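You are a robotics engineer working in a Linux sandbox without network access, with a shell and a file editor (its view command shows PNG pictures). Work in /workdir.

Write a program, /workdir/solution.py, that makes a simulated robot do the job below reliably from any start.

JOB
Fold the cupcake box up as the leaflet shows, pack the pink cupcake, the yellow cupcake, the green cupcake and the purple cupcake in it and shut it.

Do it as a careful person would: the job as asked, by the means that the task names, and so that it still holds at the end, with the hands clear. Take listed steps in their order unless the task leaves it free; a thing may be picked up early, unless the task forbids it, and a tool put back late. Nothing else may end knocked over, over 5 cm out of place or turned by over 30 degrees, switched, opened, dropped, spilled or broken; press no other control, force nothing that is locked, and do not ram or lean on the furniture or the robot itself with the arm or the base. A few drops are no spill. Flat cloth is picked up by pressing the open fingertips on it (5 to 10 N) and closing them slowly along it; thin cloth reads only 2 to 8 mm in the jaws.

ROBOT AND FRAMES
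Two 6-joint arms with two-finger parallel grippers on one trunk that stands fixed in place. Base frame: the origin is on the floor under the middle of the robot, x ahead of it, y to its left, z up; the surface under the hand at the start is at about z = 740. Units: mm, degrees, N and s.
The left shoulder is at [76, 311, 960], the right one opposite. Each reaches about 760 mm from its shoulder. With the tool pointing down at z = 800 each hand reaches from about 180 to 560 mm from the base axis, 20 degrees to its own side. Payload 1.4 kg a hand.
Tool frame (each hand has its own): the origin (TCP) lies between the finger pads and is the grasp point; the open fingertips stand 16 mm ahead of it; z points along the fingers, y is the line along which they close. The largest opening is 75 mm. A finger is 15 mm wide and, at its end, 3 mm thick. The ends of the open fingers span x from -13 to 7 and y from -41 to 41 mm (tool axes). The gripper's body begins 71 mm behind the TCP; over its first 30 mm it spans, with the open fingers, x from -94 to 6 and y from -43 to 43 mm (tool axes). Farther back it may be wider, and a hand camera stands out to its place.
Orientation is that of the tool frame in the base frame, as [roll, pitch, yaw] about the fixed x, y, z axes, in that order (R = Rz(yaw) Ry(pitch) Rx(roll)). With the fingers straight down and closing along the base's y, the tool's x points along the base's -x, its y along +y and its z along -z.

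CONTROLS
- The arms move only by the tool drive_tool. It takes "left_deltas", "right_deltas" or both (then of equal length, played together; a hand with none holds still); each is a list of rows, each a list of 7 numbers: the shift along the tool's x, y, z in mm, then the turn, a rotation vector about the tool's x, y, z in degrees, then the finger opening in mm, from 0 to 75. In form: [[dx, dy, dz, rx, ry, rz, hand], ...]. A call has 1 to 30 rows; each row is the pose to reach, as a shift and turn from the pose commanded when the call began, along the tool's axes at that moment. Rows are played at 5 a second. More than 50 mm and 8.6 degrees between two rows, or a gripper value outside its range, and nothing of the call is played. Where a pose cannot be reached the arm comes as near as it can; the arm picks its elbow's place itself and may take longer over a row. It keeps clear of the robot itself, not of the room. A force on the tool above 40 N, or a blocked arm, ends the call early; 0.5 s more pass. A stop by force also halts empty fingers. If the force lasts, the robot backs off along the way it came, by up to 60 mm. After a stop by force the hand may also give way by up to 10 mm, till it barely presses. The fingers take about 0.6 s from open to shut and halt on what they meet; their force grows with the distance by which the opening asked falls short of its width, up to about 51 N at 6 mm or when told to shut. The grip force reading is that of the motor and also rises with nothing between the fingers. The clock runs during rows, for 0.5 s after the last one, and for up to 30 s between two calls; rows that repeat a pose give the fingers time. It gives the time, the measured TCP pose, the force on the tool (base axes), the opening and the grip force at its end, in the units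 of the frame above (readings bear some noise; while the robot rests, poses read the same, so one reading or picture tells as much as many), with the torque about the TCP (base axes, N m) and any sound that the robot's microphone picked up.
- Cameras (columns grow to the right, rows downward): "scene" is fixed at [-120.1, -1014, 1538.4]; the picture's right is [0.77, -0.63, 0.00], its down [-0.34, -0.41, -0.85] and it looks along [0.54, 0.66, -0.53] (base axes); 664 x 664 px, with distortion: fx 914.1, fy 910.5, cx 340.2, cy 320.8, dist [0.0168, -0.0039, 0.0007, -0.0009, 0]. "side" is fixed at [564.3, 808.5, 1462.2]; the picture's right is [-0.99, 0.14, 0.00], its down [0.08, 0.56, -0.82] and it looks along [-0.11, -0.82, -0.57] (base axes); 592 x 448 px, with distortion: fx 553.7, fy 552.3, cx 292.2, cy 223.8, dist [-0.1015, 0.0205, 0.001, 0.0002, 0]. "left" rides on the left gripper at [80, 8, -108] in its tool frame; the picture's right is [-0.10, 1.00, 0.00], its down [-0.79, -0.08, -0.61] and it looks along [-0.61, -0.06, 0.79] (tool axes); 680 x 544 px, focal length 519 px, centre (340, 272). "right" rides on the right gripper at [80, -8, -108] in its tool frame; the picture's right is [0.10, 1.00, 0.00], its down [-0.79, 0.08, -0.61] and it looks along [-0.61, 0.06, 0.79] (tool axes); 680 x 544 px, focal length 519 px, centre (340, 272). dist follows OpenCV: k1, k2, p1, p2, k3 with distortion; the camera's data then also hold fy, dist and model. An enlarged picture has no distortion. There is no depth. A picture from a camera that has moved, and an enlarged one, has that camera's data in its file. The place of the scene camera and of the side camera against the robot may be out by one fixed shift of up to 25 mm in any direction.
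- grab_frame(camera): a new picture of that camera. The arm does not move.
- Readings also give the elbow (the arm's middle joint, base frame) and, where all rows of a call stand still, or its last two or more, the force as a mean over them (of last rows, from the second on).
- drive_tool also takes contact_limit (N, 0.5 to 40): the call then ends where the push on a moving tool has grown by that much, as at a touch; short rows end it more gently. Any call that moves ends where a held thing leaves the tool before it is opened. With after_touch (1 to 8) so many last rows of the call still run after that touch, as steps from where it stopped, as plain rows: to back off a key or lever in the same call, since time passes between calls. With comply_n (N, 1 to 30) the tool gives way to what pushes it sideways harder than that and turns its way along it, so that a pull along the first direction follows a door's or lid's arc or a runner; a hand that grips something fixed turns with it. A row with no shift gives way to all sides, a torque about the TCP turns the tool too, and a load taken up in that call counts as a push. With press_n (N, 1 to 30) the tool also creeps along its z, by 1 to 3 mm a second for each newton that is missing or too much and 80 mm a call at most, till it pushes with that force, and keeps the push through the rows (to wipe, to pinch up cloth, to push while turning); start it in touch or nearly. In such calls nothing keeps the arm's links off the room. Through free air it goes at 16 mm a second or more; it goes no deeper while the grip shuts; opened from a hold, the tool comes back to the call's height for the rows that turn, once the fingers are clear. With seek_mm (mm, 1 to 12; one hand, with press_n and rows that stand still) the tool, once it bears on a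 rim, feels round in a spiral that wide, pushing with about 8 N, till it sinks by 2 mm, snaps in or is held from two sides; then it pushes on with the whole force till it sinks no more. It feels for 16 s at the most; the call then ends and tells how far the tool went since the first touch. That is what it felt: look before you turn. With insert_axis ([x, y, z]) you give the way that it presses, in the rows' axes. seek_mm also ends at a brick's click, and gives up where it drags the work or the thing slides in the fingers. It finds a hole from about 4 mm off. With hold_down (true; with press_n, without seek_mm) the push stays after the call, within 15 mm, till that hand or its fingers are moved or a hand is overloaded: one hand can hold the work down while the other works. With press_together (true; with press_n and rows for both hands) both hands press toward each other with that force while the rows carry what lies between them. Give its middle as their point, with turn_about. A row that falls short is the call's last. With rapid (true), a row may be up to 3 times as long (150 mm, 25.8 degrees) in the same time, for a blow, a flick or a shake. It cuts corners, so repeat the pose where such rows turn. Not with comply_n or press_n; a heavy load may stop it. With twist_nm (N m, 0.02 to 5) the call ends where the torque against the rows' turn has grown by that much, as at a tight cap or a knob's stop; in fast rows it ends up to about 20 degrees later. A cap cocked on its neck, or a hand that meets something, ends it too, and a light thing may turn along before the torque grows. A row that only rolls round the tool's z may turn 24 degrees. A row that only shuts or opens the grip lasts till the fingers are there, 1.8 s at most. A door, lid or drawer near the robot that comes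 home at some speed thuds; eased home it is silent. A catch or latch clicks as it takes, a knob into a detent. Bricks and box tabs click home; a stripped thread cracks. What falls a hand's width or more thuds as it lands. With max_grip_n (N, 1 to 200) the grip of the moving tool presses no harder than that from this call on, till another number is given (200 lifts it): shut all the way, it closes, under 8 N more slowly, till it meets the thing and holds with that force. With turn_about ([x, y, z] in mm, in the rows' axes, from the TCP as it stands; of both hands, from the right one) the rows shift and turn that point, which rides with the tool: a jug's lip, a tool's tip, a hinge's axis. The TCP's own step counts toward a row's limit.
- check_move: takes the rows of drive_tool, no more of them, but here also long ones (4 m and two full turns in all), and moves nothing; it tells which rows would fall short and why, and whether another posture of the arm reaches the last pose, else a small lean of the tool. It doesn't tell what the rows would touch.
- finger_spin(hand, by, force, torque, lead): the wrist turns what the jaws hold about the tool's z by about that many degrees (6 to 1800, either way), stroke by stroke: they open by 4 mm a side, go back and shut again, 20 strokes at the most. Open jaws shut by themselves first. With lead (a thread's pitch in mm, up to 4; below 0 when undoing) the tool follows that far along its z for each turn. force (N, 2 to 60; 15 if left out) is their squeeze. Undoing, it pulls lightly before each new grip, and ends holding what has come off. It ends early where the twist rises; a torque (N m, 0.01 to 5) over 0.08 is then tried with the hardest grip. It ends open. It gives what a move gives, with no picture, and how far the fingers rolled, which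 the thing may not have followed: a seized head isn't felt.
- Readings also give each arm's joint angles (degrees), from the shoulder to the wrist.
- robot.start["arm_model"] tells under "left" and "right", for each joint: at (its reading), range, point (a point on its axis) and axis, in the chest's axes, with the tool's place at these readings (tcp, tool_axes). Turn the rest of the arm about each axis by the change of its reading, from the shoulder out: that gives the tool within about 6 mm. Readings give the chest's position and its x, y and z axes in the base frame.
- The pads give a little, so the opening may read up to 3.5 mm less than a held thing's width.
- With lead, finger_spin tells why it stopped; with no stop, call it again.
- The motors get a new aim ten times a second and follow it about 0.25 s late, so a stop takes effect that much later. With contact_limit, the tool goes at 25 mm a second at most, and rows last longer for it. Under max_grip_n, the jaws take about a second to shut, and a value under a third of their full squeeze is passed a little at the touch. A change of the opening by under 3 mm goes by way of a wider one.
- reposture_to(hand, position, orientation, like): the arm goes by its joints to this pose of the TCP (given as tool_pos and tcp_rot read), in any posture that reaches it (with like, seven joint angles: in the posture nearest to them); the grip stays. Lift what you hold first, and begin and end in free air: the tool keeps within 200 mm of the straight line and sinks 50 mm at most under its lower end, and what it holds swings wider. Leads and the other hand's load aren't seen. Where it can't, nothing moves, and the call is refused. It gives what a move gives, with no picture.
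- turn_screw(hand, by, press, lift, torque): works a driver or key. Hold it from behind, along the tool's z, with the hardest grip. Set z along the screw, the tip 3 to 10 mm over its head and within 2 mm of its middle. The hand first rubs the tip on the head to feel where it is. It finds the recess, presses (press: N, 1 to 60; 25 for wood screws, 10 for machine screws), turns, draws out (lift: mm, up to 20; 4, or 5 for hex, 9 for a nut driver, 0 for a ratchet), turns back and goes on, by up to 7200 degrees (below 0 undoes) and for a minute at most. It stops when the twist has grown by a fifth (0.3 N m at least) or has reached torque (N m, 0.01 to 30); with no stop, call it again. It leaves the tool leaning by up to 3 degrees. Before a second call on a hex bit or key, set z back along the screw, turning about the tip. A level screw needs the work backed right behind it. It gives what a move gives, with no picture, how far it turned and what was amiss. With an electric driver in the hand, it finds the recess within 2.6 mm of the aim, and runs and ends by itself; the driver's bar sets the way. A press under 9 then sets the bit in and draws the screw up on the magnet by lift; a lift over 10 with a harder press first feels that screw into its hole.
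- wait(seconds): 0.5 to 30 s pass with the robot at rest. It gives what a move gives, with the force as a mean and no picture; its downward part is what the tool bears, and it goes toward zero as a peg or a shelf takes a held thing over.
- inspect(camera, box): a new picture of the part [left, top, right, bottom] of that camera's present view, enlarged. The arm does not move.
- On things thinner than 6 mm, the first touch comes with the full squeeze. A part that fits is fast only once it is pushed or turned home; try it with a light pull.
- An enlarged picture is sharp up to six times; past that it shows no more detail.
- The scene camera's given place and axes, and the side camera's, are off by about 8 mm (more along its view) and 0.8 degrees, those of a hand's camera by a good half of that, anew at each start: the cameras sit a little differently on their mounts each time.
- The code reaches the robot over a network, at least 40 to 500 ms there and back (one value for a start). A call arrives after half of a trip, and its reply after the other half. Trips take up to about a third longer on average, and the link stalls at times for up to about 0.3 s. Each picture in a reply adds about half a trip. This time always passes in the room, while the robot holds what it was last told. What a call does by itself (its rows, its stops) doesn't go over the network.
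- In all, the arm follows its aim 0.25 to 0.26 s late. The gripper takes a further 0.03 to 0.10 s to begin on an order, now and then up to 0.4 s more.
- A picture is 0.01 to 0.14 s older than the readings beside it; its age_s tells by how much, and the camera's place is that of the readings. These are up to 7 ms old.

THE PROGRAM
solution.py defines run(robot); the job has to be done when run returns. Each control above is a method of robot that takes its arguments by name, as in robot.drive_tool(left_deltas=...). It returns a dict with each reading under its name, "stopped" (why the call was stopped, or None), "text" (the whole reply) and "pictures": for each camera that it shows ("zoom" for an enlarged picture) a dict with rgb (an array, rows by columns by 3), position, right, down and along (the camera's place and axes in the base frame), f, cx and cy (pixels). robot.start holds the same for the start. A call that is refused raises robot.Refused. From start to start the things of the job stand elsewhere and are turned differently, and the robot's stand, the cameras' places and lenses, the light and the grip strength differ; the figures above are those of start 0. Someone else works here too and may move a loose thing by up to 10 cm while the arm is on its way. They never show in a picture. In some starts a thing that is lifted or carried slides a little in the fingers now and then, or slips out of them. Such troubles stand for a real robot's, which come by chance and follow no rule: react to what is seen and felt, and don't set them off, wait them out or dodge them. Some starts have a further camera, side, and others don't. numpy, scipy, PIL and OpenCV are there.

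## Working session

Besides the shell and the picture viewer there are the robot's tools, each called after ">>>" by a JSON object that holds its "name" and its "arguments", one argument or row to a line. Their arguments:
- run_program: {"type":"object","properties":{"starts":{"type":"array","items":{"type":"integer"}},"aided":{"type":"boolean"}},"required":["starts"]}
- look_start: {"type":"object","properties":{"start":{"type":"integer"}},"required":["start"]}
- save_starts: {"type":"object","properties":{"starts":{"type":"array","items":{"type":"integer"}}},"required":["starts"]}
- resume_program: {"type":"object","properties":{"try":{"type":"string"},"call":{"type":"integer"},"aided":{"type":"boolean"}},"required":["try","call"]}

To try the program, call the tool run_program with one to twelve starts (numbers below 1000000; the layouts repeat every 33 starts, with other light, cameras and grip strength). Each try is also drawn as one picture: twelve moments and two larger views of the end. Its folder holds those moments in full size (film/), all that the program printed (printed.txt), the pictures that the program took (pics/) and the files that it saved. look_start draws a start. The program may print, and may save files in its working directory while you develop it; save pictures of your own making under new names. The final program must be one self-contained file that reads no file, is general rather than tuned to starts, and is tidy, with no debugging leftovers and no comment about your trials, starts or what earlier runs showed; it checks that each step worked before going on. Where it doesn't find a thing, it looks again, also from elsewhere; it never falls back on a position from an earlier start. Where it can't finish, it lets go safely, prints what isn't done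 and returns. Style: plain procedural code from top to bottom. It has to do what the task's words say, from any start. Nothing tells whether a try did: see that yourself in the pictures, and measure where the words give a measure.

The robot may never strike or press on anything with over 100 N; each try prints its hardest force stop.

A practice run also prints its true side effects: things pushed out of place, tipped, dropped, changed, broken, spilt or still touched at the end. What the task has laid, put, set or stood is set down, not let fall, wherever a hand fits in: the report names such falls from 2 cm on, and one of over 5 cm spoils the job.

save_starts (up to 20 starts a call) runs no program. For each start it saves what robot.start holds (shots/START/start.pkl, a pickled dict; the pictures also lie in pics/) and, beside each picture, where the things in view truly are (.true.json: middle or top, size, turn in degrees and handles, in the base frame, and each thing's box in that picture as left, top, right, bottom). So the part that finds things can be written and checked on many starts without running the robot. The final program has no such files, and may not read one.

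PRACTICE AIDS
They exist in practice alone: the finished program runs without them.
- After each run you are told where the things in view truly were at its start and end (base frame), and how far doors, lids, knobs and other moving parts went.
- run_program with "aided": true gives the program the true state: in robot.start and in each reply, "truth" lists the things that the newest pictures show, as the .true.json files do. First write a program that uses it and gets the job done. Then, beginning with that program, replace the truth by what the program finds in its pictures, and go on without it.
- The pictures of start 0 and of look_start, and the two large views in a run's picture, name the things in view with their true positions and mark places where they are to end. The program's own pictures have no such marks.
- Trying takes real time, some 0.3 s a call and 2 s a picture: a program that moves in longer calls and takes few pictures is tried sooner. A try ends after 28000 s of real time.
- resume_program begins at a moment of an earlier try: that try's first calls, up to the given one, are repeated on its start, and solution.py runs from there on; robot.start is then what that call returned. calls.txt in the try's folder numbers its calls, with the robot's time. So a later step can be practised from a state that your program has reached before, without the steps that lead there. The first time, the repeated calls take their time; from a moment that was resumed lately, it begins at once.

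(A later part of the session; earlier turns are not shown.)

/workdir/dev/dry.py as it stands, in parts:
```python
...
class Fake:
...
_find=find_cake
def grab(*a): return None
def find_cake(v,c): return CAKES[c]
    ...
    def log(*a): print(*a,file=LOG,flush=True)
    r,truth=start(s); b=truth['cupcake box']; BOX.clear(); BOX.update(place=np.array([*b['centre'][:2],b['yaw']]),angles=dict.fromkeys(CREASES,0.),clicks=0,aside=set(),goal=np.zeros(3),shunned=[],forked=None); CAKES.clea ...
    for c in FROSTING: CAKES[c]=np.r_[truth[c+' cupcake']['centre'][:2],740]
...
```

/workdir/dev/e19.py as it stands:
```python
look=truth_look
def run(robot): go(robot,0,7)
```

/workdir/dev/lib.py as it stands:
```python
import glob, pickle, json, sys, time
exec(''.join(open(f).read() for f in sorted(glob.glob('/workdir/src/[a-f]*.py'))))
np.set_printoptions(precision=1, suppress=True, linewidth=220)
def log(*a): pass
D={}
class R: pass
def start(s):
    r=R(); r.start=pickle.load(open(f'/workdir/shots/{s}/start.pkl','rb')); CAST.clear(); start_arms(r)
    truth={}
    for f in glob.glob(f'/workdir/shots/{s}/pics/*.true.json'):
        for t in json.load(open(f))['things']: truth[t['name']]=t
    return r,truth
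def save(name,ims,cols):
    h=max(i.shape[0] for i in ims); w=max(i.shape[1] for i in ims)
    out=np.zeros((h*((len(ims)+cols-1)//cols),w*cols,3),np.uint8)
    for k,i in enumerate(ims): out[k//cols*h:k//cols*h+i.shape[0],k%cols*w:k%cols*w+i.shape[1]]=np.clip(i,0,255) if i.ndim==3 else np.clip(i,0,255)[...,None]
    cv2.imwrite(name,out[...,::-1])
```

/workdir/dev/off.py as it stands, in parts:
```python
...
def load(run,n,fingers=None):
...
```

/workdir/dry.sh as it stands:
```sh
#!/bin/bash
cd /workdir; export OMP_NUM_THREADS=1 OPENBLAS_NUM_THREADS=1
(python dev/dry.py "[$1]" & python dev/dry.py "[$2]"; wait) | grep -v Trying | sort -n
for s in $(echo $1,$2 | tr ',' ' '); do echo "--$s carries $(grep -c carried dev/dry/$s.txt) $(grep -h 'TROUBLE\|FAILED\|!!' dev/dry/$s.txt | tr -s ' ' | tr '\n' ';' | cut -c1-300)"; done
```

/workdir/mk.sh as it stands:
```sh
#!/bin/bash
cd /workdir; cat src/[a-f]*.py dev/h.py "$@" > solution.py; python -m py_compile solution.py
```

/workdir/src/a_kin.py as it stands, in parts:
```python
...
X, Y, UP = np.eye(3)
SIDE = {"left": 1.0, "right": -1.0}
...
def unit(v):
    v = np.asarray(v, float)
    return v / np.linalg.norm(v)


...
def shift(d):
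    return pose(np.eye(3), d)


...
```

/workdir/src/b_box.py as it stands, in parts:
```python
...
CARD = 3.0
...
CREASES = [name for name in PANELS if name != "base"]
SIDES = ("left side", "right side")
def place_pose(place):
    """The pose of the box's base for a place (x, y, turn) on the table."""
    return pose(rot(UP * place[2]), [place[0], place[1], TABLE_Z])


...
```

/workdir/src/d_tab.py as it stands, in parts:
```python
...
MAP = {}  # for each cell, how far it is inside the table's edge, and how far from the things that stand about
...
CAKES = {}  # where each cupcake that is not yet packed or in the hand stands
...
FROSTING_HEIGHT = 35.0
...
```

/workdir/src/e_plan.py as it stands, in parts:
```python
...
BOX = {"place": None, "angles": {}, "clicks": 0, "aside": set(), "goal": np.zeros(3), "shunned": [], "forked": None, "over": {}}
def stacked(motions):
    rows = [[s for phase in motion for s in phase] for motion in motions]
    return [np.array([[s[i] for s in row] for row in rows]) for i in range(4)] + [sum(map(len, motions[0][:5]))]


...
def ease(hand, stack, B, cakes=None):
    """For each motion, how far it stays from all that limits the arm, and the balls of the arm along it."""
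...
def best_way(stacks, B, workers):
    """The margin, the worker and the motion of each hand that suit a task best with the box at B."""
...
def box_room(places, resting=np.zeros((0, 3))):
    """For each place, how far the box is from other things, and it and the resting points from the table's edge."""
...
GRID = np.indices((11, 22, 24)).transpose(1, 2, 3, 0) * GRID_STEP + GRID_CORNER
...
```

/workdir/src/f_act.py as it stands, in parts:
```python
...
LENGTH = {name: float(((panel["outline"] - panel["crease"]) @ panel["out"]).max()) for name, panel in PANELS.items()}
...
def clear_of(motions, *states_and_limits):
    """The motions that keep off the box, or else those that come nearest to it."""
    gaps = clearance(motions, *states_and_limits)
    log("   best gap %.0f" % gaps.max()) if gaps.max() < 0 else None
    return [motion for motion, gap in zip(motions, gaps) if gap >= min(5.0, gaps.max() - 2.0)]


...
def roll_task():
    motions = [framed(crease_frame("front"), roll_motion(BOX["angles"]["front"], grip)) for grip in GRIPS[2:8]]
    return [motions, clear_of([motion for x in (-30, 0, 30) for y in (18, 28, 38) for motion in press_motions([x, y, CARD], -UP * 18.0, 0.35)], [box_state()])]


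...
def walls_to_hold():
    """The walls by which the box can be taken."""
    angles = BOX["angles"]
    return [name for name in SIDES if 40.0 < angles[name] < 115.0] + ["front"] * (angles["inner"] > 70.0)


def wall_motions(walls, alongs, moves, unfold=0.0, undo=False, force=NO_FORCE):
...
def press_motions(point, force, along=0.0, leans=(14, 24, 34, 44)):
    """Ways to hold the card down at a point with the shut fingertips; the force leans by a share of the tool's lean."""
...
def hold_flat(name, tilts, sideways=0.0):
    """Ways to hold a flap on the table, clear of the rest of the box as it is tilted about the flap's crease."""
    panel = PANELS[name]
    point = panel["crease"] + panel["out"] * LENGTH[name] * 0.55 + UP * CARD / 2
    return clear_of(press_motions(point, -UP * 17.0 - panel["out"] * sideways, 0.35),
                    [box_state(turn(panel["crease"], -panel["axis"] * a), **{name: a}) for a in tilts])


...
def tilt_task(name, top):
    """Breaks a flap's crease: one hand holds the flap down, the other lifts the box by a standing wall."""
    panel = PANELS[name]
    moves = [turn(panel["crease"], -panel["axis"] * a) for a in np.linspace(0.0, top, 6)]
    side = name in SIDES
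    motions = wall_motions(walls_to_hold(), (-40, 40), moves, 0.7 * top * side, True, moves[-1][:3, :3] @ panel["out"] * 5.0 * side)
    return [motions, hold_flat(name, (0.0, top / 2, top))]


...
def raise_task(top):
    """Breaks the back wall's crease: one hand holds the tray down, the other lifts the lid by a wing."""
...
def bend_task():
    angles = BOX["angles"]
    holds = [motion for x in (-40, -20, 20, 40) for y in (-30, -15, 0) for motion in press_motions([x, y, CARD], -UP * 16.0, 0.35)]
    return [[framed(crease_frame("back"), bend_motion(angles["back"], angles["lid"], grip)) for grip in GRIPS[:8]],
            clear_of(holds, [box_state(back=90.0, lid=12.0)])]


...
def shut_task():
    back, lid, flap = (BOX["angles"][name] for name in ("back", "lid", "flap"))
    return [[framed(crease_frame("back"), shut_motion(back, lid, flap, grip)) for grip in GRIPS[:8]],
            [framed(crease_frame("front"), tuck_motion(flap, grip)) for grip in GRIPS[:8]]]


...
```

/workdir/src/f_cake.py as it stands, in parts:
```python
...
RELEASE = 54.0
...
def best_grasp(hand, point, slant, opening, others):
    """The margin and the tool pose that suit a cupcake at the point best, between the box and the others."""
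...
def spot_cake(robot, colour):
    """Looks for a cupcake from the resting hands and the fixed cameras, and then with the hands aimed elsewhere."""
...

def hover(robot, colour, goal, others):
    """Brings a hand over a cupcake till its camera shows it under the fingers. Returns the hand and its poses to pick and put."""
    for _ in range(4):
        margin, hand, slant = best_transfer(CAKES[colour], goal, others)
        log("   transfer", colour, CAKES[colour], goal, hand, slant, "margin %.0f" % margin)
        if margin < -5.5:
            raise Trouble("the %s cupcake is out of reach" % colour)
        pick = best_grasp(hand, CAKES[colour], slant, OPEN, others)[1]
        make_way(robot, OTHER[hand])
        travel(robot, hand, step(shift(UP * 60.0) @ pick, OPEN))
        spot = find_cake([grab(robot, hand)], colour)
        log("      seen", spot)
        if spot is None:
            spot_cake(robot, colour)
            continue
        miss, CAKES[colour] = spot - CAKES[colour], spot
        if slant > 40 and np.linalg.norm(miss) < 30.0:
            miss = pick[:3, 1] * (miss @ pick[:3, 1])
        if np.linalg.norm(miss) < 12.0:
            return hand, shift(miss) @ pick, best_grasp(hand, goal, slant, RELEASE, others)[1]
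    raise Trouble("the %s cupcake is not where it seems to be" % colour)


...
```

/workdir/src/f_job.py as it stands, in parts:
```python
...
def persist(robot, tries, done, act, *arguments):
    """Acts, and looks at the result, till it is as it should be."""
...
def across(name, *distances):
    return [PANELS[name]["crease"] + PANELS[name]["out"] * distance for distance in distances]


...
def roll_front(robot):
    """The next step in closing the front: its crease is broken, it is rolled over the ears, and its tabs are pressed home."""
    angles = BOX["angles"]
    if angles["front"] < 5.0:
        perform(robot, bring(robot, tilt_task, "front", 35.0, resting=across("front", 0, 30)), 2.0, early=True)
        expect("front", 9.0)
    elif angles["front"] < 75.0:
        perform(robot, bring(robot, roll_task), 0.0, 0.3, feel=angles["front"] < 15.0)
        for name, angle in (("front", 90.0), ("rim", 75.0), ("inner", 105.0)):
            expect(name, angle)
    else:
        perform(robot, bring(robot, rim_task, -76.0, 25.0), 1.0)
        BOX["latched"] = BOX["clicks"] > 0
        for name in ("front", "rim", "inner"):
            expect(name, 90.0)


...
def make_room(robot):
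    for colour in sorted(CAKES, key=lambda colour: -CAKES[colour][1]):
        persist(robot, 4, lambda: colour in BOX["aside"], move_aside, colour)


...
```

View /workdir/pics/v.png

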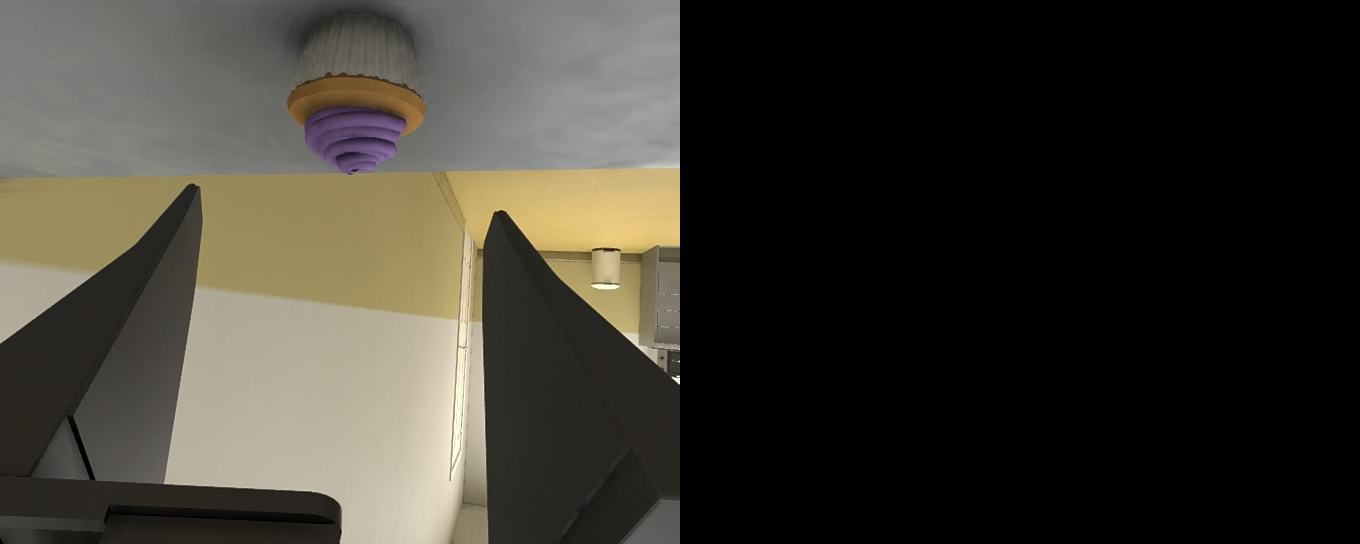

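```bash
cd /workdir && python - <<'EOF'
def sub(path, old, new, count=1):
    s=open(path).read(); assert old in s, (path, old); open(path,'w').write(s.replace(old,new,count))
F='src/f_cake.py'
sub(F,'''        spot = find_cake([grab(robot, hand)], colour)
        log("      seen", spot)
        if spot is None:
            spot_cake(robot, colour)
            continue
        miss, CAKES[colour] = spot - CAKES[colour], spot
        if slant > 40 and np.linalg.norm(miss) < 30.0:
            miss = pick[:3, 1] * (miss @ pick[:3, 1])
        if np.linalg.norm(miss) < 12.0:
            return hand, shift(miss) @ pick, best_grasp(hand, goal, slant, RELEASE, others)[1]
''','''        miss = cake_offset(robot, hand, colour); log("      miss", miss)
        if miss is not None and np.linalg.norm(miss) < 12.0:
            return hand, shift(miss) @ pick, best_grasp(hand, goal, slant, RELEASE, others)[1]
        if miss is None or slant > 40:
            spot_cake(robot, colour)
        else:
            CAKES[colour] = CAKES[colour] + miss
''')
sub(F,'''def hover(robot, colour, goal, others):''','''def cake_offset(robot, hand, colour):
    """How far a cupcake is from where it should be, as a hand's camera sees it; None if it does not.

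    A camera that looks almost level tells only the offset across its line of sight."""
    view = grab(robot, hand)
    spot = find_cake([view], colour)
    if spot is None:
        return None
    miss, sight = spot - CAKES[colour], unit(spot + UP * FROSTING_HEIGHT - view["C"][:3, 3])
    if sight[2] < -0.65 or np.linalg.norm(miss) > 70.0:
        return miss
    sideways = unit(np.cross(UP, sight))
    return sideways * (miss @ sideways)


def hover(robot, colour, goal, others):''')
J='src/f_job.py'
sub(J,'''    for colour in sorted(CAKES, key=lambda colour: -CAKES[colour][1]):
        persist(robot, 4, lambda: colour in BOX["aside"], move_aside, colour)
''','''    for colour in sorted(CAKES, key=lambda colour: -CAKES[colour][1]):
        persist(robot, 4, lambda: colour in BOX["aside"], move_aside, colour)
''')
EOF
sed -i 's/forked=None)/forked=None,over={})/; s/^def grab(\*a): return None/def grab(*a): return None\ndef cake_offset(*a): return np.zeros(3)/' dev/dry.py; ./mk.sh dev/e19.py; nproc; time ./dry.sh 0 1
```

```text
2
0 4 views roll the front wall sim 860 cpu 429
1 4 views roll the front wall sim 771 cpu 512
--0 carries 10 TROUBLE there is no room to work on the box;TROUBLE there is no room to work on the box;TROUBLE there is no room to work on the box;TROUBLE there is no room to work on the box;TROUBLE there is no room to work on the box;TROUBLE there is no room to work on the box;TROUBLE there is no room to work on 
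--1 carries 8 TROUBLE there is no room to work on the box;TROUBLE there is no room to work on the box;TROUBLE there is no room to work on the box;TROUBLE there is no room to work on the box;TROUBLE there is no room to work on the box;TROUBLE there is no room to work on the box;TROUBLE there is no room to work on 
real	8m34.824s
user	15m32.745s
sys	0m1.382s
```

```bash
cd /workdir && cut -c1-150 dev/dry/0.txt | grep -v "^   way\|^ *transfer\|miss" | sed -n 1,75p
```

```text
aside pink [511. 173. 740.] [580. 300. 740.]
aside purple [621. 151. 740.] [500. 300. 740.]
aside yellow [498.  83. 740.] [360. 300. 740.]
aside green [591.  31. 740.] [580. 220. 740.]
STAGE make room t115
== lever_task ('left side',) t115
   place [ 473. -168. -163.] -> [[360.0, -160.0, -120.0]] 0.6s
   carried 1 [ 360. -160. -163.] for [ 360. -160. -163.]
   carried 2 [ 360. -160. -133.] for [ 360. -160. -133.]
== fold_task ('left side', 104.0) t218
   place [ 360. -160. -133.] -> [[360.0, -40.0, -135.0]] 0.2s
   carried 1 [ 360.  -40. -135.] for [ 360.  -40. -135.]
   felt -20.7
== tilt_task ('right side', 55.0) t267
   place [ 360.  -40. -135.] -> [[400.0, 0.0, -105.0]] 0.8s
   carried 1 [ 400.    0. -105.] for [ 400.    0. -105.]
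== fold_task ('right side', 104.0) t325
   place [ 400.    0. -105.] -> [] 0.3s
   felt -14.2
== squeeze_task ('left side', 155.0) t361
   place [ 400.    0. -105.] -> [[400.0, 40.0, -105.0]] 0.3s
   carried 1 [ 400.   40. -105.] for [ 400.   40. -105.]
== squeeze_task ('left side', 165.28571428571428) t411
   place [ 400.   40. -105.] -> [] 0.3s
== squeeze_task ('right side', 155.0) t446
   place [ 400.   40. -105.] -> [[360.0, 120.0, -120.0]] 0.4s
   carried 1 [ 360.  120. -120.] for [ 360.  120. -120.]
== squeeze_task ('right side', 165.28571428571428) t498
   place [ 360.  120. -120.] -> [[400.0, 40.0, -105.0]] 0.3s
   carried 1 [ 400.   40. -105.] for [ 400.   40. -105.]
STAGE fold the sides up t551
== ear_task ('right back ear', 155.0) t551
   place [ 400.   40. -105.] -> [] 0.4s
== ear_task ('left back ear', 155.0) t616
   place [ 400.   40. -105.] -> [[400.0, -80.0, -75.0]] 1.4s
   carried 1 [400. -80. -75.] for [400. -80. -75.]
== ear_task ('right front ear', 155.0) t702
   place [400. -80. -75.] -> [[360.0, -160.0, -45.0]] 0.5s
   carried 1 [ 360. -160.  -45.] for [ 360. -160.  -45.]
== ear_task ('left front ear', 155.0) t786
   place [ 360. -160.  -45.] -> [[400.0, -160.0, -15.0]] 0.9s
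   carried 1 [ 400. -160.  -15.] for [ 400. -160.  -15.]
STAGE turn the ears in t860
== tilt_task ('front', 35.0) t860
   place [ 400. -160.  -15.] -> False 52.1s
TROUBLE there is no room to work on the box
== tilt_task ('front', 35.0) t860
   place [ 400. -160.  -15.] -> False 48.0s
TROUBLE there is no room to work on the box
== tilt_task ('front', 35.0) t860
   place [ 400. -160.  -15.] -> False 50.3s
TROUBLE there is no room to work on the box
== tilt_task ('front', 35.0) t860
   place [ 400. -160.  -15.] -> False 50.1s
TROUBLE there is no room to work on the box
== tilt_task ('front', 35.0) t860
   place [ 400. -160.  -15.] -> False 52.5s
TROUBLE there is no room to work on the box
== tilt_task ('front', 35.0) t860
   place [ 400. -160.  -15.] -> False 50.5s
TROUBLE there is no room to work on the box
== tilt_task ('front', 35.0) t860
   place [ 400. -160.  -15.] -> False 49.0s
TROUBLE there is no room to work on the box
== tilt_task ('front', 35.0) t860
   place [ 400. -160.  -15.] -> False 49.4s
TROUBLE there is no room to work on the box
FAILED it did not work in 8 tries
```

```bash
cd /workdir && cat > dev/t9.py <<'EOF'
exec(open('/workdir/dev/lib.py').read())
def log(*a): print(*a)
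r,truth=start(0); MAP.update(pickle.load(open('/workdir/dev/dry/map0.pkl','rb')))
for side in (80,84,90.6,95):
    BOX.update(place=np.array([400,-160,-15.]),angles={**dict.fromkeys(CREASES,0.),**dict.fromkeys(SIDES,side),**{n:92 for n in CREASES if n.endswith('ear')}})
    t=tilt_task('front',35.); print(side,[len(m) for m in t], [np.round(m[1][0][0][:3,2],2).tolist() for m in t[1]][:6])
    st=[stacked(m) for m in t]
    print([int(best_way(st,place_pose([400,-100,y]),SIDE)[0]) for y in range(-180,180,30)])
    print([int(max(ease(h,st[1],place_pose([400,-100,y]))[0].max() for h in SIDE)) for y in range(-180,180,30)])
EOF
python dev/t9.py
```

```text
80 [24, 24] [[0.0, 0.0, -1.0], [0.0, 0.0, -1.0], [0.17, 0.17, -0.97], [0.0, 0.24, -0.97], [0.0, 0.24, -0.97], [-0.17, 0.17, -0.97]]
[2, 1, -18, -13, -16, 2, -56, -57, -56, -99, -52, -9]
[15, 15, 14, 1, 15, 15, 15, 15, 14, -6, 0, 15]
84 [24, 23] [[0.0, 0.0, -1.0], [0.17, 0.17, -0.97], [0.0, 0.24, -0.97], [0.0, 0.24, -0.97], [-0.17, 0.17, -0.97], [0.29, 0.29, -0.91]]
[0, 0, -21, -17, -12, 0, -56, -57, -56, -56, -50, -13]
[15, 15, 7, 1, 4, 15, 15, 15, 14, -6, 10, 15]
90.6 [24, 24] [[0.17, 0.17, -0.97], [0.0, 0.24, -0.97], [-0.17, 0.17, -0.97], [0.29, 0.29, -0.91], [0.0, 0.41, -0.91], [0.0, 0.41, -0.91]]
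[0, -5, -25, -20, -19, -2, -56, -56, -56, -56, -17, -18]
[15, 15, 7, 1, 4, 15, 15, 15, 14, -6, 10, 15]
95 [24, 25] [[0.17, 0.17, -0.97], [0.0, 0.24, -0.97], [-0.17, 0.17, -0.97], [0.29, 0.29, -0.91], [0.29, 0.29, -0.91], [0.0, 0.41, -0.91]]
[-2, -6, -20, -99, -15, -55, -56, -56, -56, -56, -10, -2]
[15, 15, 14, 0, 14, 15, 15, 15, 15, -6, 10, 15]
```

```bash
cd /workdir && python - <<'EOF'
def sub(path, old, new, count=1):
    s=open(path).read(); assert old in s, (path, old); open(path,'w').write(s.replace(old,new,count))
A='src/f_act.py'
sub(A,'''    point = panel["crease"] + panel["out"] * LENGTH[name] * 0.55 + UP * CARD / 2
    return clear_of(press_motions(point, -UP * 17.0 - panel["out"] * sideways, 0.35),
''','''    point = panel["crease"] + panel["out"] * LENGTH[name] * 0.55 + UP * CARD / 2
    points = [point + X * 45.0, point - X * 45.0] if name == "front" else [point]
    return clear_of([motion for point in points for motion in press_motions(point, -UP * 17.0 - panel["out"] * sideways, 0.35)],
''')
sub(A,'''wall_motions(walls_to_hold(), (-40, 40), moves, 0.7''','''wall_motions(walls_to_hold(), (30, 55) if name == "front" else (-40, 40), moves, 0.7''')
sub('src/f_job.py','tilt_task, "front", 35.0','tilt_task, "front", 32.0')
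EOF
./mk.sh dev/e19.py; sed -i "s/'front',35./'front',32./; s/(80,84,90.6,95)/(88,95)/" dev/t9.py; cat >> dev/t9.py <<'EOF'
def feas(tag,t):
    st=[stacked(m) for m in t]; t0=time.time()
    print(tag,[len(m) for m in t])
    for p in ([400,-100],[400,60],[360,-20]): print('   ',[int(max(-9,best_way(st,place_pose([*p,y]),SIDE)[0])) for y in range(-180,180,30)])
BOX['angles'].update(dict.fromkeys(SIDES,92.),front=14.)
feas('roll',roll_task())
BOX['angles'].update(front=90.,rim=90.,inner=90.)
feas('wing',tilt_task('left wing',55.))
BOX['angles'].update({'left wing':98.,'right wing':98.})
feas('flap',tilt_task('flap',55.))
BOX['angles'].update(flap=44.)
feas('raise',raise_task(50.))
BOX['angles'].update(back=15.)
feas('bend',bend_task())
BOX['angles'].update(back=41.,lid=10.)
feas('shut',shut_task())
EOF
time python dev/t9.py
```

```text
88 [24, 20] [[0.0, 0.41, -0.91], [0.0, 0.41, -0.91], [0.0, 0.56, -0.83], [0.0, 0.56, -0.83], [0.0, 0.56, -0.83], [0.49, 0.49, -0.72]]
[13, 5, -23, -11, -7, 13, -57, -58, -58, -53, 6, 3]
[15, 15, 7, 0, 1, 15, 15, 15, 8, -6, 6, 15]
95 [24, 10] [[0.0, 0.56, -0.83], [0.0, 0.56, -0.83], [0.0, 0.69, -0.72], [0.0, 0.69, -0.72], [0.0, 0.69, -0.72], [0.0, 0.56, -0.83]]
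[10, -3, -99, -99, -99, 1, -56, -57, -56, -56, -99, 1]
[15, 15, 0, -4, -6, 14, 15, 15, -19, -19, -11, 14]
roll [6, 318]
    [15, -9, -9, -9, -9, -9, 15, -9, -9, -9, -9, 11]
    [15, -9, -9, -9, -9, -9, 15, 10, -9, -9, -9, -9]
    [12, -9, -9, -9, -9, -9, 12, 15, -9, -9, -9, 15]
wing [36, 49]
    [-9, -9, -9, -9, 13, 15, 15, -9, -9, -9, -9, -9]
    [-9, -9, -9, -9, -9, 15, 15, -9, -9, -9, -9, -9]
    [-9, 7, -9, -9, 2, 15, 6, -9, -9, -9, -9, -9]
flap [36, 34]
    [-9, -9, -9, -9, -9, -9, -9, -9, -9, -9, -9, -9]
    [-9, -9, -9, -9, -9, -9, -9, -9, -9, -9, -9, -9]
    [-9, -9, -9, -9, -9, -9, -9, -9, -9, -9, -9, -9]
raise [10, 80]
    [3, -9, -9, -9, -9, -1, 13, 8, -9, -9, -9, 13]
    [13, -1, -9, -9, -9, -9, 8, 13, -9, -9, -9, 13]
    [7, 1, -9, -9, -9, 1, 13, 2, -9, -9, -9, 2]
bend [8, 14]
    [7, -9, -9, -9, -9, -9, 7, -9, -9, -9, -9, -9]
    [7, -9, -9, -9, -9, -9, 7, -9, -9, -9, -9, -9]
    [7, -9, -9, -9, -9, -9, 7, -9, -9, -9, -9, -9]
shut [8, 8]
    [14, -9, -9, -9, -9, -9, 15, 12, -9, -9, -9, 5]
    [15, -9, -9, -9, -9, -9, 15, 12, -9, -9, -9, 12]
    [15, -9, -9, -9, -9, -9, 15, 6, -9, -9, -9, 6]
real	0m13.657s
user	0m13.019s
sys	0m0.766s
```

```bash
cd /workdir && cat > dev/t10.py <<'EOF'
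exec(open('/workdir/dev/lib.py').read())
def log(*a): print(*a)
r,truth=start(0)
BOX.update(place=np.array([400,-100,0.]),angles={**dict.fromkeys(CREASES,0.),**dict.fromkeys(SIDES,92),**{n:92 for n in CREASES if n.endswith('ear')}})
BOX['angles'].update(front=90.,rim=90.,inner=90.); BOX['angles'].update({'left wing':98.,'right wing':98.})
for top in (55.,45.):
  t=tilt_task('flap',top); st=[stacked(m) for m in t]
  for s in (0,5):
    MAP.update(pickle.load(open('/workdir/dev/dry/map%d.pkl'%s,'rb')))
    pl=GRID[box_room(GRID,np.array(across('flap',0,30)))>0]; pl=pl[np.random.default_rng(0).permutation(len(pl))[:260]]
    t0=time.time(); m=np.array([best_way(st,place_pose(p),SIDE)[0] for p in pl])
    print(top,s,[len(x) for x in t],(m>2).sum(),len(pl),'%.0fs'%(time.time()-t0),[[*map(int,p),int(v)] for p,v in zip(pl[m>2],m[m>2])][:14])
EOF
time python dev/t10.py
```

```text
55.0 0 [36, 34] 19 260 1s [[560, -360, 45, 9], [400, -480, 15, 15], [560, 120, 135, 14], [480, -440, 15, 15], [560, -120, 45, 14], [560, 200, 135, 14], [480, -280, 15, 2], [560, -40, 45, 3], [400, -440, 15, 15], [560, -480, 0, 10], [520, -280, 15, 4], [600, 240, 150, 14], [480, -480, 30, 9], [600, 280, 120, 6]]
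55.0 5 [36, 34] 13 260 1s [[560, 240, 150, 15], [520, 160, 150, 6], [600, -200, 30, 12], [520, 120, 135, 14], [600, -240, 45, 11], [560, 160, 120, 7], [560, 80, 120, 6], [600, -240, 60, 6], [440, -280, 30, 12], [560, 280, 150, 15], [600, 200, 120, 6], [520, -240, 30, 14], [520, -160, 45, 14]]
45.0 0 [36, 42] 28 260 1s [[520, 240, 165, 15], [440, -280, 15, 15], [560, -360, 45, 14], [400, -480, 15, 14], [560, 120, 135, 15], [480, -440, 15, 15], [400, -240, 15, 12], [560, 200, 165, 3], [480, -120, 30, 15], [600, -440, 0, 6], [560, -120, 45, 15], [560, 200, 135, 15], [440, -440, 345, 14], [480, -280, 15, 15]]
45.0 5 [36, 42] 24 260 2s [[560, 240, 150, 15], [520, 160, 150, 15], [600, -200, 30, 14], [480, 0, 135, 7], [520, 120, 135, 15], [600, -160, 45, 15], [600, -240, 45, 14], [240, -400, 330, 4], [400, -240, 15, 12], [600, -160, 30, 10], [240, -320, 345, 2], [560, 160, 120, 8], [560, 80, 120, 9], [600, 120, 135, 10]]
real	0m8.121s
user	0m8.053s
sys	0m0.144s
```

```bash
cd /workdir && ./mk.sh dev/e19.py
```

```text
(no output)
```

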